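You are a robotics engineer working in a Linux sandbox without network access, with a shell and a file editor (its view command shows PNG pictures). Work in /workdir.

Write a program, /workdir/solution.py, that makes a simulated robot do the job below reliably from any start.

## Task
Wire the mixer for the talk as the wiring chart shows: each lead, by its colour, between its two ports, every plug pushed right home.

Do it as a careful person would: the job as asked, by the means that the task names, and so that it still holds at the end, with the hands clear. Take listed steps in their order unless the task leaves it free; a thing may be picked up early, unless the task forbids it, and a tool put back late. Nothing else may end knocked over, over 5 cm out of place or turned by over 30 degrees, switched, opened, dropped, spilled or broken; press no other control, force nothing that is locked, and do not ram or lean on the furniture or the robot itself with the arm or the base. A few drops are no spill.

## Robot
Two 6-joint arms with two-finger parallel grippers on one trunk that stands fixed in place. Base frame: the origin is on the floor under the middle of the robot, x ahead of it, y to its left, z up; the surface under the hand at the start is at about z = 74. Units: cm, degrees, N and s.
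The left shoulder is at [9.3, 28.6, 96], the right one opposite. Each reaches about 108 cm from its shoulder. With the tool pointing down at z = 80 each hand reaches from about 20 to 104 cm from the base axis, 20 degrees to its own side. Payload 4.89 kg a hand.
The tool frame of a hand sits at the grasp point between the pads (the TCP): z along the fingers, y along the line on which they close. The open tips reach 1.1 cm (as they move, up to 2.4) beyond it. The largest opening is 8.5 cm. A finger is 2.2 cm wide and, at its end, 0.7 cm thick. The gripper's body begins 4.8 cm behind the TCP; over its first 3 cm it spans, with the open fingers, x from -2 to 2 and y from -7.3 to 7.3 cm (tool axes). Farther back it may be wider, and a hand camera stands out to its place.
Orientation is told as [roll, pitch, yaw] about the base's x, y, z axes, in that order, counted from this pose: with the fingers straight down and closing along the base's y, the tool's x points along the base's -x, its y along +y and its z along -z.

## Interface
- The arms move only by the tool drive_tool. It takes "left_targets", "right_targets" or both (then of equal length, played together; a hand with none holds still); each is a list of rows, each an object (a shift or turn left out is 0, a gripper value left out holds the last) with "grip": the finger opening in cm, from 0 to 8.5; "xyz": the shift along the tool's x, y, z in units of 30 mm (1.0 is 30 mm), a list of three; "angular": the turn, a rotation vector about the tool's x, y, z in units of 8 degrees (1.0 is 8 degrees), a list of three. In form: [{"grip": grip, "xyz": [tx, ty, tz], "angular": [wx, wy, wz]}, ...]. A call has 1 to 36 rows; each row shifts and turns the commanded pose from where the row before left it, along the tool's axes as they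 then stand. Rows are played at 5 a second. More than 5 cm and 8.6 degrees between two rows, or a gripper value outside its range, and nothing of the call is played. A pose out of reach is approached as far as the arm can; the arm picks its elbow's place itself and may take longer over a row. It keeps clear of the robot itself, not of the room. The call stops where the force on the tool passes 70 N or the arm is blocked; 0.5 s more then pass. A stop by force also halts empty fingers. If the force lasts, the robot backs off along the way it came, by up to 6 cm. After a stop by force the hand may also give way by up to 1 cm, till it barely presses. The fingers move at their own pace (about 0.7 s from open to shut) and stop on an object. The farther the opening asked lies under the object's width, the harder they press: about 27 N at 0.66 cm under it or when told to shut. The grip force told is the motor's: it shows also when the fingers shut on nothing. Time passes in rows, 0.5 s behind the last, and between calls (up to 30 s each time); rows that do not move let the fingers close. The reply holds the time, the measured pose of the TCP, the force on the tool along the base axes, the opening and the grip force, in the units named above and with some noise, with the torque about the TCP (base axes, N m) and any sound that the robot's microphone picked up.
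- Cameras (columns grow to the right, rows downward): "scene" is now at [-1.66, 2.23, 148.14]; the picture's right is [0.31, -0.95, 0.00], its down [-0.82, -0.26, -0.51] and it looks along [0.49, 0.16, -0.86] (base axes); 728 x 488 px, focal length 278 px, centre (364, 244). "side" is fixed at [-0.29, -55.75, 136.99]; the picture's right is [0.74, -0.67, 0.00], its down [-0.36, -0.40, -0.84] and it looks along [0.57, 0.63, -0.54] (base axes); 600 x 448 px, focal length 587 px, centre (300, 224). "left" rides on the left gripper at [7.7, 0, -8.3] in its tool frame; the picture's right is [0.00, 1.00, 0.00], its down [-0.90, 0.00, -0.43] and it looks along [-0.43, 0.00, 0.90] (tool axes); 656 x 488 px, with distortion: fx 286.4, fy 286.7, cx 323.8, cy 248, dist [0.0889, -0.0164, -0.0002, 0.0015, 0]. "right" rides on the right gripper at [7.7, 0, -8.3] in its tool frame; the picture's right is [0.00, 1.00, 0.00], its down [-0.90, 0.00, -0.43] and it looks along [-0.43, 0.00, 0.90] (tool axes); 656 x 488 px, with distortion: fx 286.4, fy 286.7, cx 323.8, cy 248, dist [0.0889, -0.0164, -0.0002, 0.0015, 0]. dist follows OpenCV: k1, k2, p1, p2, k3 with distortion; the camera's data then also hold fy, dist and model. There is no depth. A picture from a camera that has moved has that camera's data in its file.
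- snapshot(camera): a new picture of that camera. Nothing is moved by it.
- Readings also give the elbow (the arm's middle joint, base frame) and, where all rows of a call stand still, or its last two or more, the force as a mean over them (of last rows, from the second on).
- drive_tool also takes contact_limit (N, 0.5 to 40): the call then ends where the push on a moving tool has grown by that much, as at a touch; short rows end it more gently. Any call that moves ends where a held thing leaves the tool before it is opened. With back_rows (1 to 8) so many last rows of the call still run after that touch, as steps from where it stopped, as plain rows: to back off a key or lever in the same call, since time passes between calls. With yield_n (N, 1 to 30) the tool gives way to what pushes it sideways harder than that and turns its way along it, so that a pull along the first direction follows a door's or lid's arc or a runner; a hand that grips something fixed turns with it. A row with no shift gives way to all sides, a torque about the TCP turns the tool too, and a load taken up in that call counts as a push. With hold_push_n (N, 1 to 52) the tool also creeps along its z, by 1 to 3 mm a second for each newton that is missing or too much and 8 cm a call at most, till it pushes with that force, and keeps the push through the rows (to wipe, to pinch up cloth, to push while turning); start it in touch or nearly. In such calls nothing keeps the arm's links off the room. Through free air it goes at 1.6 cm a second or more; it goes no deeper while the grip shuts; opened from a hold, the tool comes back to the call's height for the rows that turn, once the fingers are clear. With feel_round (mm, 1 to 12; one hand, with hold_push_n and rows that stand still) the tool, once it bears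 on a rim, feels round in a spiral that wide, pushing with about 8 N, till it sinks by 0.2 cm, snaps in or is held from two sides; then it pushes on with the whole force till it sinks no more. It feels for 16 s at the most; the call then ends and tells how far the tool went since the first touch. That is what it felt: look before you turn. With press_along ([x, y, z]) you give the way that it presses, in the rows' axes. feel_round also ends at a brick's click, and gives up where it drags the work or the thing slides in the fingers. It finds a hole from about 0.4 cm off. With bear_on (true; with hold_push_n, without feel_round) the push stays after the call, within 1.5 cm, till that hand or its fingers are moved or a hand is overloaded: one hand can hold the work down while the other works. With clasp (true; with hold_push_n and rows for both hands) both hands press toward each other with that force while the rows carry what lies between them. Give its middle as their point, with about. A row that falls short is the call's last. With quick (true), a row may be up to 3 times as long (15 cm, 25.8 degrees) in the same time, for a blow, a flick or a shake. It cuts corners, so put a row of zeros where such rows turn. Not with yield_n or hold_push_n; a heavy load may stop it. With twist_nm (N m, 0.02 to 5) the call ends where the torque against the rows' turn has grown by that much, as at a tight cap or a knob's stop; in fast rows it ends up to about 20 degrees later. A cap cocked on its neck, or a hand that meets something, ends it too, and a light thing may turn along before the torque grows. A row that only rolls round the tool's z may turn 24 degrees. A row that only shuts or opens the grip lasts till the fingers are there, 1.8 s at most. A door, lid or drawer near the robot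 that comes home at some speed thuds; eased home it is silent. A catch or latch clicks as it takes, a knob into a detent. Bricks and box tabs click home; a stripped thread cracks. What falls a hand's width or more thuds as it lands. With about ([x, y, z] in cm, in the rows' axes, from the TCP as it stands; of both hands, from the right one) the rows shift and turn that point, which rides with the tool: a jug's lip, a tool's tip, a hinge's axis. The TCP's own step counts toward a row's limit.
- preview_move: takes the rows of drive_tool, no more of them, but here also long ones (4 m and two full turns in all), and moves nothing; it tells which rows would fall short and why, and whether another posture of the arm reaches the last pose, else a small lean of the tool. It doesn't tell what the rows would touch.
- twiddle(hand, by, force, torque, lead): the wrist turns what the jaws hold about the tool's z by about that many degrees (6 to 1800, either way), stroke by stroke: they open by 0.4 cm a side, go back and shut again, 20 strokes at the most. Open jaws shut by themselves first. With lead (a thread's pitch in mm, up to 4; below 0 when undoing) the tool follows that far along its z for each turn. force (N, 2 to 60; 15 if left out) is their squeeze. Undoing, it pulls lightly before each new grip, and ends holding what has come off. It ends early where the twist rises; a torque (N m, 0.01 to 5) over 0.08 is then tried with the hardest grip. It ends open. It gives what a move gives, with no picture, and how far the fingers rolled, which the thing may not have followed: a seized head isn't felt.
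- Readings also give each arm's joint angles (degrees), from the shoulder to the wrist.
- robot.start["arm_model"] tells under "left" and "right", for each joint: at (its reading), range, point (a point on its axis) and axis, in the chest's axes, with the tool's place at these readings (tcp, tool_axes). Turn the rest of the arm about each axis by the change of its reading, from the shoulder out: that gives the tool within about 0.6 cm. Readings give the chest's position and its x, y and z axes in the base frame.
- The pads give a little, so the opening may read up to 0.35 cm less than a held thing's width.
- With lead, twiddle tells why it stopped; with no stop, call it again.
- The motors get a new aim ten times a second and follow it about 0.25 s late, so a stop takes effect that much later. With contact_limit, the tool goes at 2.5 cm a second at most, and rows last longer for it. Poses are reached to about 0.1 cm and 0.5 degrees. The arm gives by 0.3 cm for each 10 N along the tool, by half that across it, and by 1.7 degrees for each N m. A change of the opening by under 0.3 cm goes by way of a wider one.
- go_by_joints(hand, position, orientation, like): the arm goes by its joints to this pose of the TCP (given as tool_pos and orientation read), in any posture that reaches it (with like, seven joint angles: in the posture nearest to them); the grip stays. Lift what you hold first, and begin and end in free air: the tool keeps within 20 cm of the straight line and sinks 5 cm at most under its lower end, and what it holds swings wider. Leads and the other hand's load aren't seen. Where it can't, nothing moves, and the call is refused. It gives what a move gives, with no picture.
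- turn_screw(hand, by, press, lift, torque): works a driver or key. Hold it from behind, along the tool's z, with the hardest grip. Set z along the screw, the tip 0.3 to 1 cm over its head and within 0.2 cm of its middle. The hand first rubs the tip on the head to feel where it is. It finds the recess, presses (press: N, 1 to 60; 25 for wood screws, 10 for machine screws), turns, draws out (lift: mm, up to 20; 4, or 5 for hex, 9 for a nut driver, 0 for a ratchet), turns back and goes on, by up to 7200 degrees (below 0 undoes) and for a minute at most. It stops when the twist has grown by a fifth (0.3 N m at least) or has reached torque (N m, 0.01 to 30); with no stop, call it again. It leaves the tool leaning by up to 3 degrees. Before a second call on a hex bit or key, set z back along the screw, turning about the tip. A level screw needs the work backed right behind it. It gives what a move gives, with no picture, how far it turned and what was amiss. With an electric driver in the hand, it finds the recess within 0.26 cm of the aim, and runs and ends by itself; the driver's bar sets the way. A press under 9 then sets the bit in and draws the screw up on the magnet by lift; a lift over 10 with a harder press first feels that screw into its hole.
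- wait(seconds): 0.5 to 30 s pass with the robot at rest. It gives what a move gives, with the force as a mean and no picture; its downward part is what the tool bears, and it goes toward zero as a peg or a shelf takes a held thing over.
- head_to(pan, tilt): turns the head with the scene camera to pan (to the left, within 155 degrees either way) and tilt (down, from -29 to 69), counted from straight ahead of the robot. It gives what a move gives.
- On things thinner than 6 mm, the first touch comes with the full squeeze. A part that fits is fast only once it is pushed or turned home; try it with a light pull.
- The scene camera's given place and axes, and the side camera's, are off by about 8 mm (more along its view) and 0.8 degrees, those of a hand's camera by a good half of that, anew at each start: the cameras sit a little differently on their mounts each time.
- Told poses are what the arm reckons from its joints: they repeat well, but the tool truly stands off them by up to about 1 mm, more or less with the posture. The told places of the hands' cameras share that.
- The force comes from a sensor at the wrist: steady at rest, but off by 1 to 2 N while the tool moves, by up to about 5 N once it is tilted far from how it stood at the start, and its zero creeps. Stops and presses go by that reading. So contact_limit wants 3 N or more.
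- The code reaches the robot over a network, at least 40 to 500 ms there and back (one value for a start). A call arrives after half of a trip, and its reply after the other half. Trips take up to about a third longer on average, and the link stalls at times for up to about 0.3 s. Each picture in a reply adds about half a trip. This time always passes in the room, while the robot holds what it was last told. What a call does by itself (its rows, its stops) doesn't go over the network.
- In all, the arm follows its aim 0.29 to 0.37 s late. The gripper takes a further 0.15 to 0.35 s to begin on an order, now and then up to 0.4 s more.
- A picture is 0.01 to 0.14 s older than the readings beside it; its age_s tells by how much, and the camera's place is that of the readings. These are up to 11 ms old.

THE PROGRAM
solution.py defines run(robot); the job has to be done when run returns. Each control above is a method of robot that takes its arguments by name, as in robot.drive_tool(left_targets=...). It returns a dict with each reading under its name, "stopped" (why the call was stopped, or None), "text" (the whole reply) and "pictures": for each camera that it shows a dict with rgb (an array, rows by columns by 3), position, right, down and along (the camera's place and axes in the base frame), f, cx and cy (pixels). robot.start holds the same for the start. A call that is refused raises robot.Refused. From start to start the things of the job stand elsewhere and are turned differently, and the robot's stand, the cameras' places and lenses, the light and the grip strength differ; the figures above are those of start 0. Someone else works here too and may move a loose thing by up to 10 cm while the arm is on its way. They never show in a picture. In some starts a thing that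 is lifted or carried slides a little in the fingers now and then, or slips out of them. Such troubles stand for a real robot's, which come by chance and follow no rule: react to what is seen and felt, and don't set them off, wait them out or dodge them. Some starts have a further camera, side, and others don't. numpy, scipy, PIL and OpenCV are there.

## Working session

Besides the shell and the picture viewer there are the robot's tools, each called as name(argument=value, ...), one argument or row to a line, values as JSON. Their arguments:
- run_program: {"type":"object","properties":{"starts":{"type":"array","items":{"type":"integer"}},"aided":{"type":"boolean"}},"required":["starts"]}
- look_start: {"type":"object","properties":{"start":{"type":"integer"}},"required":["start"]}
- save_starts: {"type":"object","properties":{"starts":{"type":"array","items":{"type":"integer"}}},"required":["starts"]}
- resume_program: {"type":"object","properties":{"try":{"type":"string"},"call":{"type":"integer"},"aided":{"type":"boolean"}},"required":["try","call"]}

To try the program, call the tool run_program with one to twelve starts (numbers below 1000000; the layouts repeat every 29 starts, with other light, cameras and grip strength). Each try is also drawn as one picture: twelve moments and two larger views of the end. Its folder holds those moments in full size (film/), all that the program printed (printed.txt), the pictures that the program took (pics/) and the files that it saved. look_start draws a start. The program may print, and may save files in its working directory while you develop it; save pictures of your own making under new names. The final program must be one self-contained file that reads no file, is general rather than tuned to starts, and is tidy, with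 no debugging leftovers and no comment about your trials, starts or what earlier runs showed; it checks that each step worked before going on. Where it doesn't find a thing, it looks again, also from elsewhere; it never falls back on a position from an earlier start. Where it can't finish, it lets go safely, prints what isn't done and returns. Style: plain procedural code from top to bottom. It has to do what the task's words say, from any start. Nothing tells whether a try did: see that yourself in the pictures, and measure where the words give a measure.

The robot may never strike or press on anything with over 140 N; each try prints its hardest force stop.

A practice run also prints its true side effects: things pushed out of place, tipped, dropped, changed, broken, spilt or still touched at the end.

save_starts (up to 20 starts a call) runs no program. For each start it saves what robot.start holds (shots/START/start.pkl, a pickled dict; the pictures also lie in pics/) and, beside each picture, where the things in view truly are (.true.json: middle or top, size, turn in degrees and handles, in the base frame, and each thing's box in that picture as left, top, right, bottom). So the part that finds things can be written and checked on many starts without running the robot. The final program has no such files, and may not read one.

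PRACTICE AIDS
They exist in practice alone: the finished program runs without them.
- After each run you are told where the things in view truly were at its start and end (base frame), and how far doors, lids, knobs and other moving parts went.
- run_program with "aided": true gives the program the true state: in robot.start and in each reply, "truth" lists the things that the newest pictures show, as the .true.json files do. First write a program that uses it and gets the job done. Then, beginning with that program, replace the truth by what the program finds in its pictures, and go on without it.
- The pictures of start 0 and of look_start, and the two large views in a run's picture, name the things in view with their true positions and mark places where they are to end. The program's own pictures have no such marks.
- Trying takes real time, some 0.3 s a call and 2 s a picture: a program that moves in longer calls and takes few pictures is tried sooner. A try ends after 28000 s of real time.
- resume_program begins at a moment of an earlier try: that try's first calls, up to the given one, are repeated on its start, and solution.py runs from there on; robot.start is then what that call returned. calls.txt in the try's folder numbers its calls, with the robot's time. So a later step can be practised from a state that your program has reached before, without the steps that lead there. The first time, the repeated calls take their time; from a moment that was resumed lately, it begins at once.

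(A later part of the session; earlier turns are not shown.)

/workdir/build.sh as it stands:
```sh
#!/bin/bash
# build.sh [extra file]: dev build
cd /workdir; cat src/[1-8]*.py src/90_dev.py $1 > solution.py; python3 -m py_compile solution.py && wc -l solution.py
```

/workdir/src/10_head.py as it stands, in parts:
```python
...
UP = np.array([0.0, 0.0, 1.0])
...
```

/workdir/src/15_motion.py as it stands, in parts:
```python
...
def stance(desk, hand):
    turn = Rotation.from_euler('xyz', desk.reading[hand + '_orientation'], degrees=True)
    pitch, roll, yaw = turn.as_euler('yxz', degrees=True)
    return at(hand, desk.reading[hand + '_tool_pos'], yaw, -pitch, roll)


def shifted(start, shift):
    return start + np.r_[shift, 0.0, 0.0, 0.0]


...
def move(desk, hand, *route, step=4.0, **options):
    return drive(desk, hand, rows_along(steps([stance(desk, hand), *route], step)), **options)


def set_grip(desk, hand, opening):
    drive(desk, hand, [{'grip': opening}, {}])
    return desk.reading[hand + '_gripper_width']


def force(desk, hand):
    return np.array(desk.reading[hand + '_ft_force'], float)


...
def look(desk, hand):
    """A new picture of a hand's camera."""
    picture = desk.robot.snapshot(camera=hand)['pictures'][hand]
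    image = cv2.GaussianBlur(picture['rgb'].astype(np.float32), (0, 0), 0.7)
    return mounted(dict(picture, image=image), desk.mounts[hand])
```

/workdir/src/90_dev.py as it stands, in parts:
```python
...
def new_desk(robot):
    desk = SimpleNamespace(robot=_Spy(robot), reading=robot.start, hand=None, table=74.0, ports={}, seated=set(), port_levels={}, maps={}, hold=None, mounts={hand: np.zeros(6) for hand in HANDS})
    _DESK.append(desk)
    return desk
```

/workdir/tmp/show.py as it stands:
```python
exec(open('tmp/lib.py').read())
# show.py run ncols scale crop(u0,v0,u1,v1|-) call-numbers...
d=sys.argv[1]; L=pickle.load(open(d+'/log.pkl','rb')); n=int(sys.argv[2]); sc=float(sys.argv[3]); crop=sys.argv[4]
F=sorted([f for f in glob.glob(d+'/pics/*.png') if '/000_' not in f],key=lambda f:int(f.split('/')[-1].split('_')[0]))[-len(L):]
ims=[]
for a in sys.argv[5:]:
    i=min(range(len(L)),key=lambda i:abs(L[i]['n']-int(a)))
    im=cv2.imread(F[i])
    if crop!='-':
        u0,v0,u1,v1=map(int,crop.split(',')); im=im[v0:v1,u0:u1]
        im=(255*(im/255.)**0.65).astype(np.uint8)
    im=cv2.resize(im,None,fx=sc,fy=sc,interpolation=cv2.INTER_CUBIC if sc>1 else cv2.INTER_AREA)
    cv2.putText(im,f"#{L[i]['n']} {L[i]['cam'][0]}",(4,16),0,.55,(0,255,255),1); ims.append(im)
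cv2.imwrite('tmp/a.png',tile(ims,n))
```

View /workdir/tmp/a.png

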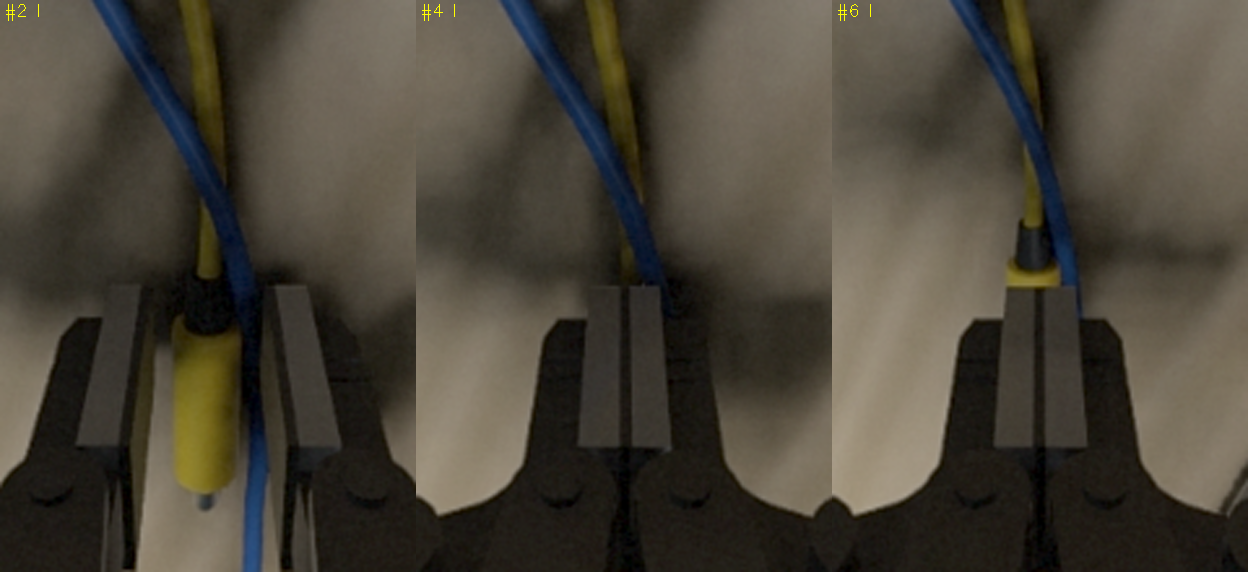

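```bash
cd /workdir && cat > tmp/r1.py <<'EOF'


def run(robot):
    desk = new_desk(robot)
    for g in (1.35, 0.85):
        set_grip(desk,'left',g)
        print(desk.reading['stopped'], desk.reading['left_gripper_width'], desk.reading['left_grasp_force'], stance(desk,'left').round(2), force(desk,'left'))
        look(desk,'left')
    move(desk,'left',shifted(stance(desk,'left'),4*UP))
    print(desk.reading['stopped'], desk.reading['left_gripper_width'], desk.reading['left_grasp_force'], stance(desk,'left').round(2), force(desk,'left'))
    look(desk,'left')
EOF
./build.sh tmp/r1.py
```

```text
1230 solution.py
```

resume_program(
  try="009_start87",
  call=287,
  aided=true,
)

```text
start 87: the program ran to its end; ended at 626 s after 6 calls; force stops 0; side effects: td yellow lead b is still touched; td blue lead is still touched; picture: runs/012_start87/film.png
truly, at the start (base frame, cm): yellow lead middle [47.7, 22.1, 74.3]; yellow plug middle [49.3, 48.4, 74.6], turned 172.0 degrees; yellow plug middle [46.0, -4.2, 74.6], turned 4.0 degrees; red lead middle [33.2, 17.8, 74.4]; red plug middle [39.9, 44.3, 74.7], turned 26.0 degrees; red plug middle [29.3, -9.2, 74.7], turned -175.0 degrees; blue lead middle [50.7, 12.6, 74.3]; blue plug middle [51.1, 40.0, 74.7], turned -160.0 degrees; blue plug middle [50.1, -14.8, 74.7], turned -6.0 degrees; green lead middle [36.5, 15.2, 74.3]; green plug middle [35.0, 41.3, 74.7], turned -34.0 degrees; green plug middle [37.1, -11.4, 74.7], turned 167.0 degrees; white lead middle [37.3, 10.5, 74.3]; white plug middle [30.8, 36.1, 74.6], turned -163.0 degrees; white plug middle [43.1, -15.3, 74.6], turned -165.0 degrees; headphone amplifier middle [59.9, -11.6, 78.5], turned -86.0 degrees
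truly, at the end (base frame, cm): yellow lead middle [43.0, 29.7, 75.7]; yellow plug middle [53.4, 48.2, 78.3], turned -31.0 degrees; yellow plug middle [48.7, 6.1, 79.0], turned 121.0 degrees; red lead middle [27.2, 14.9, 74.4]; red plug middle [32.7, 41.1, 74.7], turned -100.0 degrees; red plug middle [31.1, -11.3, 74.7], turned -152.0 degrees; blue lead middle [46.5, 10.4, 76.7]; blue plug middle [53.7, 26.0, 78.3], turned 31.0 degrees; blue plug middle [49.8, -14.1, 74.7], turned 174.0 degrees; green lead middle [37.1, 12.6, 74.3]; green plug middle [33.3, 37.7, 74.7], turned -69.0 degrees; green plug middle [36.8, -12.6, 74.7], turned -157.0 degrees; white lead middle [36.8, 10.3, 74.3]; white plug middle [30.6, 35.7, 74.6], turned 114.0 degrees; white plug middle [43.1, -15.3, 74.6], turned 13.0 degrees; talk mixer middle [60.5, 8.0, 78.5], turned -88.0 degrees
None 1.4 1.2 [ 48.04   7.58  76.73 -69.    -0.1   -0.3 ] [-1.   0.4  1.1]
None 1.16 13.4 [ 48.05   7.58  76.73 -69.    -0.1   -0.3 ] [-1.4  0.5  1. ]
None 1.16 12.2 [ 48.08   7.61  80.71 -69.    -0.1   -0.3 ] [-0.6  1.  -0.2]
```

```bash
cd /workdir && python3 tmp/show.py runs/012_start87 3 2.6 244,180,404,400 2 4 6
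```

```text
(no output)
```

View /workdir/tmp/a.png

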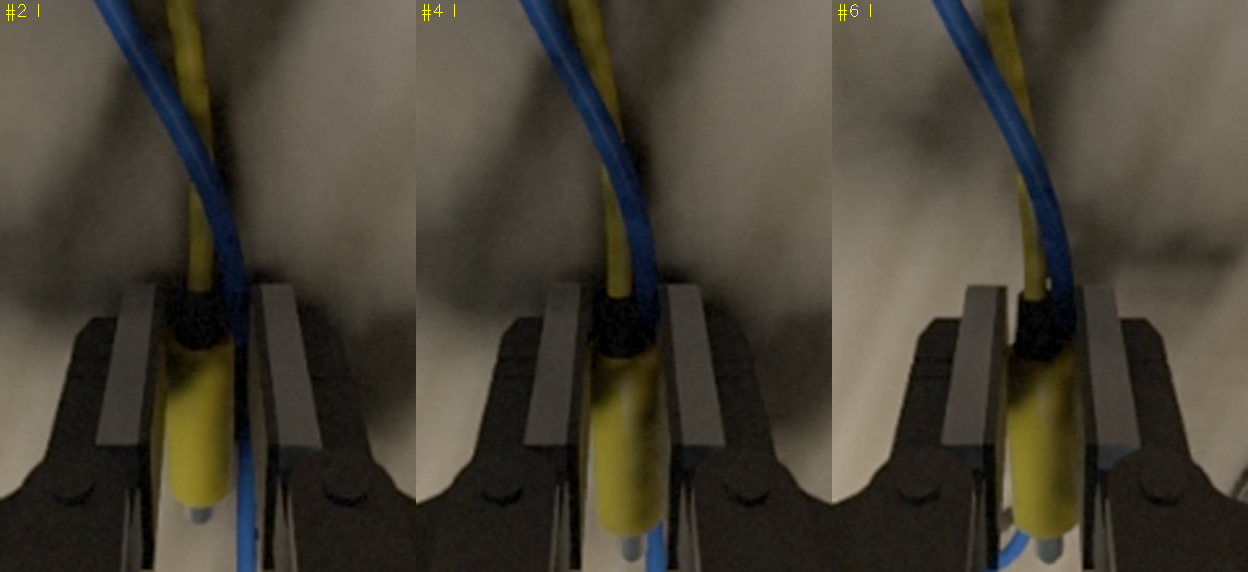

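```bash
cd /workdir && ls . src tmp runs && cat build.sh && cat src/10_head.py src/15_motion.py
```

```text
.:
__pycache__
build.sh
pics
runs
shots
solution.py
src
start0
tmp

runs:
003_start0
004_start0
005_start0
006_start30
006_start31
006_start33
006_start34
006_start38
006_start41
006_start42
006_start44
006_start49
006_start50
006_start52
006_start54
007_start59
007_start60
007_start62
007_start65
007_start71
007_start78
008_start59
008_start65
009_start59
009_start65
009_start87
009_start89
010_start87
011_start87
012_start87

src:
10_head.py
15_motion.py
20_ports.py
30_plugs.py
40_grasp.py
45_inhand.py
60_main.py
90_dev.py

tmp:
a.png
b.png
base.py
cam.py
ed.py
ins.py
lib.py
m.py
m2.py
mont.py
ov.py
r1.py
rect_0.png
rect_15.png
rep.py
ring.py
run1.py
run2.py
run3.py
scene_0.png
scene_12.png
scene_18.png
scene_24.png
scene_6.png
show.py
side_0.png
side_12.png
side_18.png
side_24.png
side_6.png
t1.py
t10.py
t11.py
t2.py
t3.py
t4.py
t5.py
t6.py
t7.py
t8.py
t9.py
tq.py
#!/bin/bash
# build.sh [extra file]: dev build
cd /workdir; cat src/[1-8]*.py src/90_dev.py $1 > solution.py; python3 -m py_compile solution.py && wc -l solution.py
"""Wire the talk desk: five leads, each between its device and its port on the mixer."""
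from itertools import product
from types import SimpleNamespace

import cv2
import numpy as np
from scipy import ndimage
from scipy.optimize import least_squares
from scipy.spatial.transform import Rotation

# The wiring chart, in the order of the mixer's ports from left to right. The port of each
# device is ringed in the colour of its lead. Lengths are in cm, angles in degrees.
CHART = {
    'yellow': ('battery pack', 'DC IN'),
    'red': ('host microphone', 'MIC 1'),
    'blue': ('guest microphone', 'MIC 2'),
    'green': ('headphone amplifier', 'PHONES'),
    'white': ('video camera', 'CAMERA'),
}
COLOURS = list(CHART)

# Plugs: a coloured barrel with a metal pin in front and a black boot behind.
RADIUS = {'yellow': 0.55, 'red': 0.7, 'blue': 0.7, 'green': 0.7, 'white': 0.55}
PIN = {'yellow': 1.0, 'red': 3.0, 'blue': 3.0, 'green': 3.0, 'white': 1.4}
BARREL, BOOT = 3.3, 0.9
CABLE, CABLE_RADIUS = 48.0, 0.22

# Devices as boxes, counted from the table under the (middle) port: from and to along the way
# in, from and to towards the left, and height.
MICROPHONE = [(0, 10, -4, 4, 7.8), (2.3, 7.7, -2.7, 2.7, 21.2)]
CASES = {'yellow': [(0, 10, -3.5, 3.5, 8.6)], 'red': MICROPHONE, 'blue': MICROPHONE,
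         'green': [(0, 10, -5, 5, 7.8), (1.5, 9, -4, 4, 9.1)],
         'white': [(0, 10, -6, 6, 8.6), (1.5, 8.5, -11.5, 5, 12.5)],
         'mixer': [(0, 10, -12, 12, 7.8), (1.5, 10, -10, 10, 9.1)]}
PORT_HEIGHT, PORT_PITCH, RING = 4.2, 4.5, 1.11

# Hands.
HANDS = {'left': 1, 'right': -1}
DOWN = np.diag([-1.0, 1.0, -1.0])
UP = np.array([0.0, 0.0, 1.0])
ARM_AXIS, ARM_OFFSET, SHOULDER_HEIGHT = np.array([6.0, 42.0]), 13.3, 96.0
WRIST, WRIST_LINK, CAMERA = 24.2, 10.0, np.array([8.3, 0.0, -10.0])
PARKING, PARKED_SHOULDER = np.array([30.0, 58.0]), np.array([22.6, 32.8])
FINGERTIP, PAD = 2.44, 1.1
TILT, GRASP_AT, SAG = 15.0, -0.2, 0.14
WIDE = 8.5

# Where the pin feels for a hole, to the left of it and above it as it was seen.
PROBES = [(0.0, 0.0), (0.0, 0.22), (0.0, -0.22), (0.2, 0.1), (-0.2, 0.1), (0.2, -0.12), (-0.2, -0.12),
          (0.0, 0.44), (0.0, -0.44)]


class Trouble(Exception):
    """A step did not work out."""


class Barred(Trouble):
    """The fingers can't get at a plug."""


# ---------------------------------------------------------------- geometry and cameras

def ahead(yaw):
    return np.array([np.cos(np.radians(yaw)), np.sin(np.radians(yaw)), 0.0])


def beside(yaw):
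    return ahead(yaw + 90.0)


def other(hand):
    return 'left' if hand == 'right' else 'right'


def wrap(angle):
    return (angle + 180.0) % 360.0 - 180.0


def tool_axes(yaw, tilt=0.0, roll=0.0):
    """Axes of a hand that heads along yaw, with its fingers tilted forward and rolled about that heading."""
    return Rotation.from_euler('yxz', [-tilt, roll, yaw], degrees=True).as_matrix() @ DOWN


def mounted(picture, mount):
    """The picture with its camera's pose corrected by a shift and a turn in the camera's own axes."""
    told = np.array([picture['right'], picture['down'], picture['along']], float)
    return dict(picture, eye=np.array(picture['position'], float) + mount[:3] @ told,
                axes=Rotation.from_rotvec(mount[3:]).as_matrix().T @ told)


def project(view, points):
    q = (np.asarray(points, float) - view['eye']) @ view['axes'].T
    depth = np.maximum(q[..., 2], 0.01)
    x, y = q[..., 0] / depth, q[..., 1] / depth
    k1, k2, p1, p2, k3 = view['dist']
    r2 = np.minimum(x * x + y * y, 3.0)
    gain = 1 + r2 * (k1 + r2 * (k2 + r2 * k3))
    u = x * gain + 2 * p1 * x * y + p2 * (r2 + 2 * x * x)
    v = y * gain + 2 * p2 * x * y + p1 * (r2 + 2 * y * y)
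    return np.stack([view['cx'] + view['f'] * u, view['cy'] + view['fy'] * v], -1)


def rays(view, pixels):
    """Directions in which pixels look."""
    lens = np.array([[view['f'], 0, view['cx']], [0, view['fy'], view['cy']], [0, 0, 1]], float)
    flat = cv2.undistortPoints(np.reshape(pixels, (-1, 1, 2)), lens, np.array(view['dist'], float))[:, 0]
    return np.c_[flat, np.ones(len(flat))] @ view['axes']


def on_level(view, pixel, z):
    line = rays(view, pixel)[0]
    return view['eye'] + line * (z - view['eye'][2]) / line[2]


def lookup(image, pixels):
    """Values of an image at fractional pixels, zero outside it."""
    grid = np.clip(pixels, -9, 9999).astype(np.float32).reshape(-1, pixels.shape[-2], 2)
    values = cv2.remap(image, grid[..., 0], grid[..., 1], cv2.INTER_LINEAR)
    return values.reshape(pixels.shape[:-1] + image.shape[2:])


def sample(view, points, image=None):
    return lookup(view['image'] if image is None else image, project(view, points))


def level_grid(x_range, y_range, z, step):
    x, y = np.meshgrid(np.arange(*x_range, step), np.arange(*y_range, step), indexing='ij')
    return np.stack([x, y, np.full_like(x, z)], -1)


# ---------------------------------------------------------------- moving the hands
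# A stance is the place of a hand's grasp point followed by its heading, tilt and roll.

def bearing(hand, place):
    """The way in which an arm points when its hand is over a place."""
    x, y = place[0] - ARM_AXIS[0], HANDS[hand] * place[1] - ARM_AXIS[1]
    return HANDS[hand] * np.degrees(np.arctan2(y, x) + np.arcsin(min(ARM_OFFSET / np.hypot(x, y), 1.0)))


def at(hand, place, yaw=0.0, tilt=TILT, roll=0.0):
    """A stance whose heading is counted within the range of that hand's wrist."""
    middle = bearing(hand, place)
    return np.r_[place, middle + wrap(yaw - middle), tilt, roll]


def stance(desk, hand):
    turn = Rotation.from_euler('xyz', desk.reading[hand + '_orientation'], degrees=True)
    pitch, roll, yaw = turn.as_euler('yxz', degrees=True)
    return at(hand, desk.reading[hand + '_tool_pos'], yaw, -pitch, roll)


def shifted(start, shift):
    return start + np.r_[shift, 0.0, 0.0, 0.0]


def steps(route, length, angle=7.0):
    """A route of stances, cut into steps no longer and no wider than given."""
    path = [route[0]]
    for start, goal in zip(route, route[1:]):
        count = max(np.linalg.norm(goal[:3] - start[:3]) / length, np.linalg.norm(goal[3:] - start[3:]) / angle)
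        path.extend(np.linspace(start, goal, int(np.ceil(count)) + 1)[1:])
    return path


def rows_along(path):
    rows = []
    for start, goal in zip(path, path[1:]):
        axes = tool_axes(*start[3:])
        turn = Rotation.from_matrix(axes.T @ tool_axes(*goal[3:])).as_rotvec(degrees=True)
        rows.append({'xyz': ((goal[:3] - start[:3]) @ axes / 3).tolist(), 'angular': (turn / 8).tolist()})
    return rows


def drive(desk, hand, rows, **options):
    """Play rows with one hand, as many calls as that takes; tells why it stopped, if it did."""
    for first in range(0, len(rows), 36):
        desk.reading = desk.robot.drive_tool(**{hand + '_targets': rows[first:first + 36]}, **options)
        if desk.reading['stopped']:
            break
    return desk.reading['stopped']


def move(desk, hand, *route, step=4.0, **options):
    return drive(desk, hand, rows_along(steps([stance(desk, hand), *route], step)), **options)


def set_grip(desk, hand, opening):
    drive(desk, hand, [{'grip': opening}, {}])
    return desk.reading[hand + '_gripper_width']


def force(desk, hand):
    return np.array(desk.reading[hand + '_ft_force'], float)


def hand_outline(opening):
    """Points on the outside of a gripper and its camera, in the tool's axes."""
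    half, knuckle = opening / 2, 6.15 + 0.18 * opening
    z = np.array([-10.5, -7.8, -6.8, -2.2, 1.7, 1.8, FINGERTIP])
    x = np.array([3.0, 1.9, 1.9, 1.9, PAD, PAD, PAD])
    y = np.array([3.75, knuckle, knuckle, half + 2.8, half + 1.25, half + 0.7, half + 0.7])
    points = [(a * np.interp(level, z, x), b * np.interp(level, z, y), level)
              for level in np.r_[z, np.arange(-10, 2, 0.6)] for a in (-1, 0, 1) for b in (-1, 0, 1) if a or b]
    points += [(3.9 * np.cos(angle), 3.9 * np.sin(angle), level)
               for angle in np.arange(12) * np.pi / 6 for level in np.arange(-22, -10, 1.9)]
    points += [(a, b, level) for a in (6.5, 9.9) for b in (-1.6, 1.6) for level in (-12, -8)]
    points += [(-5.6, b, level) for b in (-2, 0, 2) for level in (-12.2, -8.6)]
    return np.array(points)


def solids(desk):
    """The devices and the seated plugs, each as a port and a box in that port's axes."""
    boxes = [(port, (back, right, 0.0, front, left, height))
             for name, port in desk.ports.items() for back, front, right, left, height in CASES[name]]
    for colour, device in desk.seated:
        side = slot(colour) if device == 'mixer' else 0.0
        boxes.append((desk.ports[device],
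                      (-BARREL - BOOT, side - 0.7, PORT_HEIGHT - 0.7, 0.0, side + 0.7, PORT_HEIGHT + 0.7)))
    return boxes


def room_around(desk, points):
    """How far points lie from the nearest device or seated plug; below zero inside one."""
    room = np.full(points.shape[:-1], np.inf)
    for port, box in solids(desk):
        local = (points - port.centre + PORT_HEIGHT * UP) @ np.transpose([ahead(port.yaw), beside(port.yaw), UP])
        outside = np.maximum(box[:3] - local, local - box[3:])
        room = np.minimum(room, np.linalg.norm(np.maximum(outside, 0), axis=-1) + np.minimum(outside.max(-1), 0))
    return room


def clearance(desk, route, opening, load=()):
    """The least room that a gripper has along a route; load adds points that it holds, in the tool's axes."""
    outline = np.vstack([hand_outline(opening), *load])
    points = [step[:3] + outline @ tool_axes(*step[3:]).T for step in steps(route, 1.0)]
    return room_around(desk, np.array(points)).min()


def within_reach(hand, route):
    """Whether an arm can follow a route without stretching out, folding up, overturning or meeting the parked one."""
    for step in steps(route, 3.0):
        axes = tool_axes(*step[3:])
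        fingers = axes[:, 2]
        wrist = step[:3] - WRIST * fingers
        parts = np.array([step[:3], step[:3] + axes @ CAMERA, wrist])[:, :2] * [1, -HANDS[hand]]
        if min(np.linalg.norm(parts - PARKED_SHOULDER, axis=1).min(), np.linalg.norm(parts - PARKING, axis=1).min() - 4) < 12.5:
            return False
        way = bearing(hand, wrist)
        outward = (wrist[:2] - ARM_AXIS * [1, HANDS[hand]]) @ ahead(way)[:2]
        lean = np.arctan2(fingers @ ahead(way), -fingers[2])
        span = np.hypot(outward - WRIST_LINK * np.cos(lean), wrist[2] - SHOULDER_HEIGHT - WRIST_LINK * np.sin(lean))
        if not 18.0 < span < 79.0 or outward < 12.0 or abs(step[3] - way) > 165.0:
            return False
    return True


def free_stance(desk, hand, goal, opening, room=1.5):
    """The stance nearest to goal, further back or higher up, that is in reach and clear of the devices."""
    shifts = [np.array([-back, 0.0, up]) for back in range(-8, 12) for up in range(0, 22, 2)]
    for shift in sorted(shifts, key=np.linalg.norm):
        place = shifted(goal, shift)
        if within_reach(hand, [place]) and clearance(desk, [place], opening) > room:
            return place
    return None


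def find_route(desk, hand, start, goal, opening, height, load=()):
    """A way between two stances that crosses the table at this height at least and keeps off the devices."""
    ends = min(clearance(desk, [start], opening, load), clearance(desk, [goal], opening, load))
    for rise, back, out in sorted(product((0, 6, 12, 22), (0, 4, 9, -5, -12), (0, 3)), key=lambda way: way[0] + abs(way[1]) + way[2]):
        route = [start, goal]
        route[1:1] = [shifted(end, max(desk.table + height + rise - end[2], 0.0) * UP - shift * ahead(0))
                      for end, shift in ((start, out), (start, out + back), (goal, out + back), (goal, out))]
        if (within_reach(hand, route[1:]) and clearance(desk, route[2:4], opening, load) > min(ends, 1.5) + 0.5
                and clearance(desk, route, opening, load) > min(ends, 1.5) - 0.15):
            return route
    return None


def travel(desk, hand, goal, opening=None):
    """Take an empty hand to a stance above the table, after parking the other one."""
    if desk.hand not in (None, hand):
        park(desk)
    desk.hand = hand
    width = max(desk.reading[hand + '_gripper_width'], opening or 0.0)
    route = find_route(desk, hand, stance(desk, hand), goal, width, 11.0)
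    if route is None:
        raise Trouble(f'the {hand} hand has no way to {goal[:3].round().tolist()}')
    rows = rows_along(steps(route, 4.5)) or [{}]
    if opening is not None:
        rows[len(rows) // 2]['grip'] = opening
    if drive(desk, hand, rows) or np.linalg.norm(stance(desk, hand)[:3] - goal[:3]) > 2.0:
        raise Trouble(f'the {hand} hand did not get to {goal[:3].round().tolist()}')


def park(desk):
    """Take the working hand out to its side."""
    hand = desk.hand
    travel(desk, hand, at(hand, np.r_[PARKING * [1, HANDS[hand]], desk.table + 31], tilt=0.0))
    desk.hand = None


def look(desk, hand):
    """A new picture of a hand's camera."""
    picture = desk.robot.snapshot(camera=hand)['pictures'][hand]
    image = cv2.GaussianBlur(picture['rgb'].astype(np.float32), (0, 0), 0.7)
    return mounted(dict(picture, image=image), desk.mounts[hand])
```

```bash
cd /workdir && cat src/40_grasp.py src/45_inhand.py
```

```text
# ---------------------------------------------------------------- picking up and laying down

def grip_opening(plug):
    return 2 * plug.radius + 0.7


def grasp_stance(desk, hand, plug, flip=0.0, tilt=TILT, roll=0.0, along=GRASP_AT):
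    """The stance with the fingertips on the table and the pads on either side of a lying plug."""
    axes = tool_axes(plug.yaw + flip, tilt, roll)
    tips = [(x, y * (grip_opening(plug) / 2 + 0.7), FINGERTIP) for x in (-PAD, PAD) for y in (-1, 1)]
    drop = -min(tips @ axes[2]) - plug.radius
    axis_point = np.r_[plug.centre[:2], desk.table + plug.radius] + along * ahead(plug.yaw)
    return at(hand, axis_point + axes[:, 2] * drop / axes[2, 2], plug.yaw + flip, tilt, roll)


def holding(desk, hand, plug, grasp):
    """How a lying plug sits in a hand at that stance: the middle of its barrel and its axis, in the tool's axes."""
    axes = tool_axes(*grasp[3:])
    centre = np.r_[plug.centre[:2], desk.table + plug.radius]
    return SimpleNamespace(hand=hand, plug=plug, colour=plug.colour, centre=(centre - grasp[:3]) @ axes * [1, 0, 1],
                           axis=ahead(plug.yaw) @ axes, turn=wrap(grasp[3] - plug.yaw), lean=grasp[4:])


def stance_for(hold, centre, yaw):
    """The stance that puts the barrel of a held plug at centre, pointing along yaw."""
    axes = tool_axes(yaw + hold.turn, *hold.lean)
    return at(hold.hand, centre - axes @ hold.centre, yaw + hold.turn, *hold.lean)


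def plug_outline(hold):
    return [hold.centre + np.outer(np.linspace(-BARREL / 2, BARREL / 2 + PIN[hold.colour], 6), hold.axis)]


def can_take(desk, hand, grasp, plug, room=0.25):
    """Whether a hand can come straight down to a grasp, and leave it."""
    route = [shifted(grasp, 9 * UP), grasp]
    return within_reach(hand, route) and clearance(desk, route, grip_opening(plug) + 0.3) > room


def can_plug(desk, hand, colour, device):
    centre, yaw = socket(desk, colour, device)
    return all(within_reach(hand, [at(hand, centre - back * ahead(yaw) + height * UP, yaw)])
               for back, height in ((1, 2), (7, 2), (7, 13)))


def pad_clutter(table, plug, along):
    """How much of other leads lies where the fingers would come down."""
    return clutter(table, plug, along - PAD - 0.3, along + PAD + 0.1, plug.radius + 0.25, grip_opening(plug) / 2 + 0.8)


def lies_clean(table, plug):
    """Whether a plug lies flat and has room for the fingers: no other lead is under, over or next to it."""
    crossing = clutter(table, plug, -BARREL / 2 - BOOT, BARREL / 2, plug.radius + 0.25, plug.radius + 0.6)
    return crossing < 0.12 and pad_clutter(table, plug, GRASP_AT) < 0.12


def any_grasps(desk, table, plug):
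    """The grasps that will do for shifting a plug, the best first."""
    ways = []
    for along in (GRASP_AT, 0.6, -1.0, 1.3, -1.5):
        mess = pad_clutter(table, plug, along)
        for hand, flip, roll in product(HANDS, (0, 180), (0, 6, -6, 11, -11, 15, -15, 19, -19, 24, -24)):
            cost = 10 * mess + 2 * abs(along - GRASP_AT) + (roll / 9) ** 2 + flip / 180 + (hand != desk.hand)
            ways.append((cost, hand, flip, roll, along))
    for cost, hand, flip, roll, along in sorted(ways):
        grasp = grasp_stance(desk, hand, plug, flip, 0.0, roll, along)
        if can_take(desk, hand, grasp, plug):
            yield hand, grasp


def touch_down(desk, hand, goal):
    """Lower a hand onto the table at goal, or onto whatever lies there; tells how far above goal that is."""
    near = shifted(goal, 1.6 * UP)
    if stance(desk, hand)[2] < near[2] or not move(desk, hand, near, step=0.5, contact_limit=5.0):
        move(desk, hand, shifted(goal, 1.3 * UP), shifted(goal, -0.4 * UP), step=0.13, contact_limit=3.0)
    return stance(desk, hand)[2] - goal[2]


def held(desk, hold):
    return abs(desk.reading[hold.hand + '_gripper_width'] - 2 * hold.plug.radius) < 0.25


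def pick_up(desk, hand, plug, grasp):
    """Shut the fingers on a lying plug; gives how it is held."""
    travel(desk, hand, shifted(grasp, 9 * UP), grip_opening(plug))
    move(desk, hand, shifted(grasp, 4.5 * UP))
    desk.maps = {}
    above = touch_down(desk, hand, grasp)
    # Fingers that rest on a cable are lifted off it, so that they don't wedge it as they shut.
    gap = above + 0.06 if above < 0.12 else max(above + 0.15, 0.55)
    if gap > 1.15 * plug.radius:
        note('above', above)
        raise Barred(f'the fingers came down on something at the {plug.colour} plug')
    move(desk, hand, shifted(stance(desk, hand), (gap - above) * UP))
    width = set_grip(desk, hand, 0.0)
    hold = holding(desk, hand, plug, stance(desk, hand))
    note('pick', plug.colour, hand, grasp, 'above', above, 'width', width, 'F', force(desk, hand), 'hold', hold.centre)
    if not held(desk, hold):
        raise Barred(f'the fingers did not shut on the {plug.colour} lead alone')
    desk.hold = hold
    return hold


def carry(desk, hold, goal, height=8.0):
    """Take a held plug to a stance without straining its lead."""
    hand = hold.hand
    route = find_route(desk, hand, stance(desk, hand), goal, 2 * hold.plug.radius, height, plug_outline(hold))
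    if route is None:
        raise Trouble(f'found no way for the {hold.colour} plug')
    guide(desk, hold, *route[1:])


def guide(desk, hold, *route, step=2.0):
    """Move a held plug along a route, stopping where it pulls or touches."""
    stopped = move(desk, hold.hand, *route, step=step, contact_limit=5.0)
    if stopped:
        note('stopped', stopped, stance(desk, hold.hand), force(desk, hold.hand))
    if not held(desk, hold):
        raise Trouble(f'the {hold.colour} plug slipped out of the fingers')
    if stopped or np.linalg.norm(stance(desk, hold.hand)[:3] - route[-1][:3]) > 1.5:
        raise Trouble(f'the {hold.colour} lead is caught')


def lay_down(desk, hold, spot):
    """Put a held plug on the table and let go of it."""
    goal = stance_for(hold, np.r_[spot.centre[:2], desk.table + hold.plug.radius], spot.yaw)
    carry(desk, hold, shifted(goal, 3 * UP), 6.0)
    touch_down(desk, hold.hand, goal)
    let_go(desk)


def let_go(desk):
    """Open the working hand a little and lift it clear."""
    hand = desk.hand
    move(desk, hand, shifted(stance(desk, hand), 0.1 * UP))
    set_grip(desk, hand, min(desk.reading[hand + '_gripper_width'] + 1.0, WIDE))
    desk.hold = None
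    move(desk, hand, shifted(stance(desk, hand), 6 * UP), step=2.0)


def free_spot(desk, table, plug, hold, device):
    """A place and heading near a plug where it would lie clean, and from where a hand could plug it in."""
    spots = [(np.hypot(x, y) + abs(turn) / 12 + 0.5 * max(-x, 0), x, y, turn)
             for x, y, turn in product(np.arange(-12, 12.1, 1.5), np.arange(-15, 15.1, 1.5), (0, 25, -25, 60, -60, 100, -100))]
    anchors = [socket(desk, *end)[0] - 6 * ahead(0) for end in desk.seated if end[0] == plug.colour]
    best = (np.inf, None)
    for cost, x, y, turn in sorted(spots):
        if cost > best[0]:
            break
        spot = lying(plug.colour, plug.centre + x * ahead(plug.yaw) + y * beside(plug.yaw), plug.yaw + turn)
        if any(np.linalg.norm(spot.centre - 3 * ahead(spot.yaw) - anchor) > CABLE - 4 for anchor in anchors):
            continue
        cost += 6 * clutter(table, spot, -3.5, 2.5, 0.0, 2.4) + 2 * clutter(table, spot, 2.5, 5.0, 0.0, 1.0)
        if cost < best[0] and can_take(desk, hold.hand, stance_for(hold, spot.centre, spot.yaw), plug, 1.0) and any(
                can_plug(desk, hand, plug.colour, device) and
                can_take(desk, hand, grasp_stance(desk, hand, spot), plug, 1.5) for hand in HANDS):
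            best = (cost, spot)
    return best[1]


def shift_plug(desk, table, plug, device):
    """Move a plug that lies badly to where it can be taken properly; gives that spot, or None."""
    for (hand, grasp), _ in zip(any_grasps(desk, table, plug), range(8)):
        spot = free_spot(desk, table, plug, holding(desk, hand, plug, grasp), device)
        if spot:
            note('shift', plug.colour, plug.centre, plug.yaw, 'to', spot.centre, spot.yaw)
            hold = pick_up(desk, hand, plug, grasp)
            back_out(desk, table, plug, hold)
            lay_down(desk, hold, spot)
            return spot
    return None


def drag_plug(desk, plug):
    """Draw a plug that the fingers can't get at into the open by its cable."""
    table = look_down(desk, desk.hand, np.r_[plug.centre - 6 * ahead(0) + 22 * UP, 0.0, 0.0, 0.0], 0.1)
    for piece in cable_pieces(table, plug) if table else []:
        way = (piece.centre - plug.centre) / np.linalg.norm(piece.centre - plug.centre) - 0.8 * ahead(0)
        way *= 10.0 / max(np.linalg.norm(way), 0.8)
        for hand, flip in product((desk.hand, other(desk.hand)), (0, 180)):
            grasp = grasp_stance(desk, hand, piece, flip, 0.0, 0.0, 0.0)
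            route = [shifted(grasp, 1.5 * UP), shifted(grasp, 1.5 * UP + way)]
            if can_take(desk, hand, grasp, piece) and within_reach(hand, route) and clearance(desk, route, 1.5) > 0.2:
                note('drag', plug.colour, piece.centre, piece.yaw, piece.score, way)
                pick_up(desk, hand, piece, grasp)
                move(desk, hand, *route, step=1.0, contact_limit=5.0)
                return let_go(desk)
    raise Trouble(f'the {plug.colour} plug and its cable lie out of reach of the fingers')


def back_out(desk, table, plug, hold):
    """Draw a plug that was just taken out from under any lead that crosses its pin."""
    tip = BARREL / 2 + PIN[plug.colour]
    if clutter(table, plug, BARREL / 2 + 0.3, tip + 0.2, 0.45, 0.9) > 0.12:
        start = stance(desk, hold.hand)
        route = [shifted(start, 0.3 * UP), shifted(start, 0.5 * UP - (PIN[plug.colour] + 0.8) * ahead(plug.yaw))]
        if clearance(desk, route, 2 * plug.radius) > 0.2:
            move(desk, hold.hand, *route, step=0.5, contact_limit=5.0)


def take_plug(desk, plug, device):
    """Get a plug into the hand that will plug it in, level and pointing the way the hand does."""
    colour = plug.colour
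    for attempt in range(4):
        middle = (plug.centre[1] + socket(desk, colour, device)[0][1]) / 2
        hands = [hand for hand in sorted(HANDS, key=lambda hand: -HANDS[hand] * middle) if can_plug(desk, hand, colour, device)]
        if not hands:
            raise Trouble(f'no hand reaches the port of the {colour} plug')
        plug, table = inspect_plug(desk, hands[0], plug)
        note('inspect', colour, plug.centre, plug.yaw, plug.score, 'clean', lies_clean(table, plug), pad_clutter(table, plug, GRASP_AT))
        for hand in hands:
            grasp = grasp_stance(desk, hand, plug)
            if can_take(desk, hand, grasp, plug) and (lies_clean(table, plug) or attempt > 1):
                hold = pick_up(desk, hand, plug, grasp)
                back_out(desk, table, plug, hold)
                return hold
        plug = shift_plug(desk, table, plug, device)
        if plug is None:
            break
    raise Barred(f'the {colour} plug does not lie where it can be taken')


def empty_hand(desk, device):
    """After a step that failed: lay down whatever the working hand holds, and lift the hand."""
    hold, desk.maps = desk.hold, {}
    if hold and held(desk, hold):
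        here = stance(desk, hold.hand)
        below = lying(hold.colour, np.r_[here[0] - 4, here[1], desk.table], here[3] - hold.turn)
        spot = free_spot(desk, table_map(desk, look(desk, hold.hand), 0.12), below, hold, device)
        try:
            return lay_down(desk, hold, spot or hold.plug)
        except Trouble:
            here = stance(desk, hold.hand)
            touch_down(desk, hold.hand, shifted(here, (desk.table + FINGERTIP - here[2]) * UP))
    if desk.hand and stance(desk, desk.hand)[2] < desk.table + 18:
        let_go(desk)
    desk.hold = None


# ---------------------------------------------------------------- plugging in

def arc_points(hand_at, centre, axis, along, radius, angles):
    """Points on the upper side of a circle round a held plug's axis, in the base frame."""
    axes = tool_axes(*hand_at[3:])
    side = np.array([0.0, 1.0, 0.0])
    ring = np.outer(np.cos(angles), np.cross(axis, side)) + np.outer(np.sin(angles), side)
    return hand_at[:3] + (centre[..., None, :] + along * axis + radius * ring) @ axes.T


def pitched(axis, angle):
    """A held plug's axis with its tip raised by an angle."""
    return Rotation.from_rotvec([0.0, -angle, 0.0], degrees=True).apply(axis)


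def measure_hold(desk, hold, view):
    """How a held plug has moved: along itself, across and along the fingers, and its pitch; None if it is unclear."""
    hand_at, rgb, radius = stance(desk, hold.hand), view['image'], hold.plug.radius
    shade = rgb[..., 2] - 0.7 * rgb[..., 0] if hold.colour == 'white' else tint(rgb, hold.colour)
    shade = np.maximum(shade, 0) / (rgb.max(-1) + 25)
    along, across = np.meshgrid(np.arange(-1.3, 1.3, 0.02), np.arange(-0.3, 0.3, 0.02))
    centres = hold.centre + along[..., None] * hold.axis + across[..., None] * [0.0, 1.0, 0.0]
    angles = np.linspace(-1.3, 1.3, 15)
    marks = ((BARREL / 2 - 0.05, radius - 0.02, 1), (-BARREL / 2, 0.58 * radius, -1))
    seen, clear = [], []
    for end, size, sign in marks:
        inner, outer = (sample(view, arc_points(hand_at, centres, hold.axis, end + gap, size + gap, angles), shade)
                        for gap in (-0.09, 0.09))
        edge = cv2.GaussianBlur(np.sqrt(np.maximum(sign * (inner - outer), 0)).mean(-1), (0, 0), 1.5) ** 2
        best = centres[np.unravel_index(edge.argmax(), edge.shape)]
        seen.append(project(view, arc_points(hand_at, best, hold.axis, end, size, [0.0]))[0])
        clear.append(edge.max())

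    def misses(change):
        centre, axis = hold.centre + change[0] * hold.axis + [0.0, change[1], change[2]], pitched(hold.axis, change[3])
        model = [project(view, arc_points(hand_at, centre, axis, end, size, [0.0]))[0] for end, size, _ in marks]
        return np.r_[np.ravel(np.subtract(model, seen)) / 0.7, change / [0.2, 0.2, 0.2, 3.0]]

    change = least_squares(misses, np.zeros(4)).x
    note('inhand', hold.colour, hold.hand, 'raw', -misses(np.zeros(4))[:4] * 0.7, 'clear', np.array(clear), 'change', change)
    return change if min(clear) > 0.07 else None


def plug_stance(desk, hold, device, gap, offset=(0.0, 0.0)):
    """The stance with a held plug's barrel that far in front of its port, and offset to the left and upward."""
    centre, yaw = socket(desk, hold.colour, device)
    centre = np.r_[centre[:2], desk.table + PORT_HEIGHT + SAG + offset[1]] + offset[0] * beside(yaw)
    return stance_for(hold, centre - (BARREL / 2 + gap) * ahead(yaw), yaw)


def sight_port(desk, hold, device):
    """Carry a plug to above its port, and measure the port anew."""
    for side in (2.25, -2.25, 6.75, -6.75):
        carry(desk, hold, plug_stance(desk, hold, device, 4.85, (side, 11.0)))
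        moved = update_port(desk, hold.hand, look(desk, hold.hand), hold.colour, device)
        if moved is not None and moved < 1.5:
            return
    raise Trouble(f'the port of the {hold.colour} plug is not to be seen')


def line_up(desk, hold, device):
    """Hold a plug in front of its port, and allow for how it has moved in the fingers; gives that hold."""
    guide(desk, hold, plug_stance(desk, hold, device, 4.85, (0.0, 3.0)), plug_stance(desk, hold, device, 4.2))
    change = measure_hold(desk, hold, look(desk, hold.hand))
    if change is None:
        return hold
    along, across, sunk, pitch = change - np.clip(change, [0, 0, -0.07, -1.2], [0, 0, 0.07, 1.2])
    hold = SimpleNamespace(**dict(vars(hold), centre=hold.centre + along * hold.axis + [0.0, across, sunk],
                                  axis=pitched(hold.axis, pitch), lean=hold.lean - [pitch, 0.0]))
    if not -8 < pitch < 6 or max(abs(along), abs(sunk)) > 0.6:
        raise Trouble(f'the {hold.colour} plug sits askew in the fingers')
    return hold


def feel(desk, hold, lever):
    """The force on a hand, and the torque in N cm about a point that rides with it."""
    arm = tool_axes(*stance(desk, hold.hand)[3:]) @ lever
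    torque = 100 * np.array(desk.reading[hold.hand + '_wrist_torque']) - np.cross(arm, force(desk, hold.hand))
    return np.array([force(desk, hold.hand), torque])


def nudge(desk, hold, shift, turn=np.zeros(3), lever=np.zeros(3)):
    """Shift a hand's aim a little and turn it about a point; tells whether something was heard to snap."""
    axes = tool_axes(*stance(desk, hold.hand)[3:])
    shift = shift - np.cross(np.radians(turn), axes @ lever)
    drive(desk, hold.hand, [{'xyz': (shift @ axes / 3).tolist(), 'angular': (turn @ axes / 8).tolist()}])
    return 'snap' in desk.reading['text']


def push_home(desk, hold, device, offset):
    """Push a plug into its port step by step, giving way to all sides; tells how it ended and how deep it went."""
    hand, pin, yaw = hold.hand, PIN[hold.colour], desk.ports[device].yaw
    axes = np.array([ahead(yaw), beside(yaw), UP])
    home = plug_stance(desk, hold, device, 0.0, offset)
    tip, lever = (hold.centre + (BARREL / 2 + part * pin) * hold.axis for part in (1.0, 0.6))

    def tip_error():
        now = stance(desk, hand)
        return axes @ (now[:3] + tool_axes(*now[3:]) @ tip - home[:3] - tool_axes(*home[3:]) @ tip)

    guide(desk, hold, shifted(home, -(pin + 0.45) * axes[0]), step=0.5)
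    drive(desk, hand, [{}, {}])
    rest = feel(desk, hold, lever)
    line, result = [], 'stuck'
    for _ in range(50):
        depth, aside = tip_error()[0], tip_error()[1:]
        (pull, sideways, down), twist = (feel(desk, hold, lever) - rest) @ axes.T
        line.append(f"{depth:.2f}:{-pull:.0f}({sideways:.0f},{down:.0f})" + (f'[{aside[0]:.2f},{aside[1]:.2f}]' if depth < 0.3 - pin else f'[{twist[1]:.0f}]' if abs(twist[1]) > 12 else ''))
        if -pull > (6.0 if depth < 0.4 - pin else 9.0 if depth < -1.5 else 28.0) or depth > 1.6 or not held(desk, hold):
            result = 'missed' if depth < max(0.4 - pin, -1.5) else 'stuck'
            break
        step, turn = 0.3 if 0.5 - pin < depth < -1.4 else 0.17, np.zeros(3)
        if depth < 0.15 - pin and -pull < 1.5:
            give = -0.7 * aside
        else:
            # Bearing down on the socket keeps a light device from sliding away while the plug passes the catch.
            wanted = np.interp(depth, [-1.3, -0.5, 0.2, 0.6], [2.0, 7.0, 7.0, 13.0]) if -pull > 4.0 and depth > 0.4 - pin else 1.0
            give = np.array([0.012 * sideways, 0.02 * (down - wanted)])
            step *= 0.3 if wanted - down > 3.0 else 1.0
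            turn[1:] = 0.07 * (twist - np.clip(twist, -10, 10))[1:] * (abs(stance(desk, hand) - home)[[4, 3]] < 6)
        if nudge(desk, hold, np.r_[step, np.clip(give, -0.09, 0.09)] @ axes, turn @ axes, lever):
            nudge(desk, hold, 0.12 * axes[0])
            depth, result = tip_error()[0] - 0.1, 'home'
            line.append(f'{depth:.2f} SNAP {-(feel(desk, hold, lever) - rest)[0] @ axes[0]:.0f}')
            break
    note(hold.colour, device, offset, result, ' '.join(line), 'turned', (stance(desk, hand) - home)[3:])
    for _ in range(5):
        load = axes @ (feel(desk, hold, lever) - rest)[0]
        if np.linalg.norm(load) > 3.0 and result != 'missed':
            nudge(desk, hold, np.clip(load * [0.014, 0.012, 0.02], -0.2, 0.2) @ axes)
    return result, depth


def plug_in(desk, hold, device):
    """Seat a held plug in its port, feeling round for the hole if it misses, and let go of it."""
    hand, colour = hold.hand, hold.colour
    sight_port(desk, hold, device)
    aimed = line_up(desk, hold, device)
    for offset in PROBES:
        result, depth = push_home(desk, aimed, device, offset)
        way = ahead(desk.ports[device].yaw)
        if result == 'home':
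            desk.ports[device].centre = desk.ports[device].centre + max(depth - 0.1, 0.0) * way
            desk.seated.add((colour, device))
            set_grip(desk, hand, 2 * RADIUS[colour] + 1.2)
            desk.hold = None
            move(desk, hand, shifted(stance(desk, hand), 3 * UP - 0.5 * way), shifted(stance(desk, hand), 7 * UP - 2 * way), step=2.0)
            return
        nudge(desk, hold, -(depth + PIN[colour] + 0.6) * way) if result == 'missed' else move(
            desk, hand, shifted(stance(desk, hand), -(depth + PIN[colour] + 0.8) * way), step=0.4)
        if result == 'stuck':
            break
    raise Trouble(f'the {colour} plug did not go home')
```

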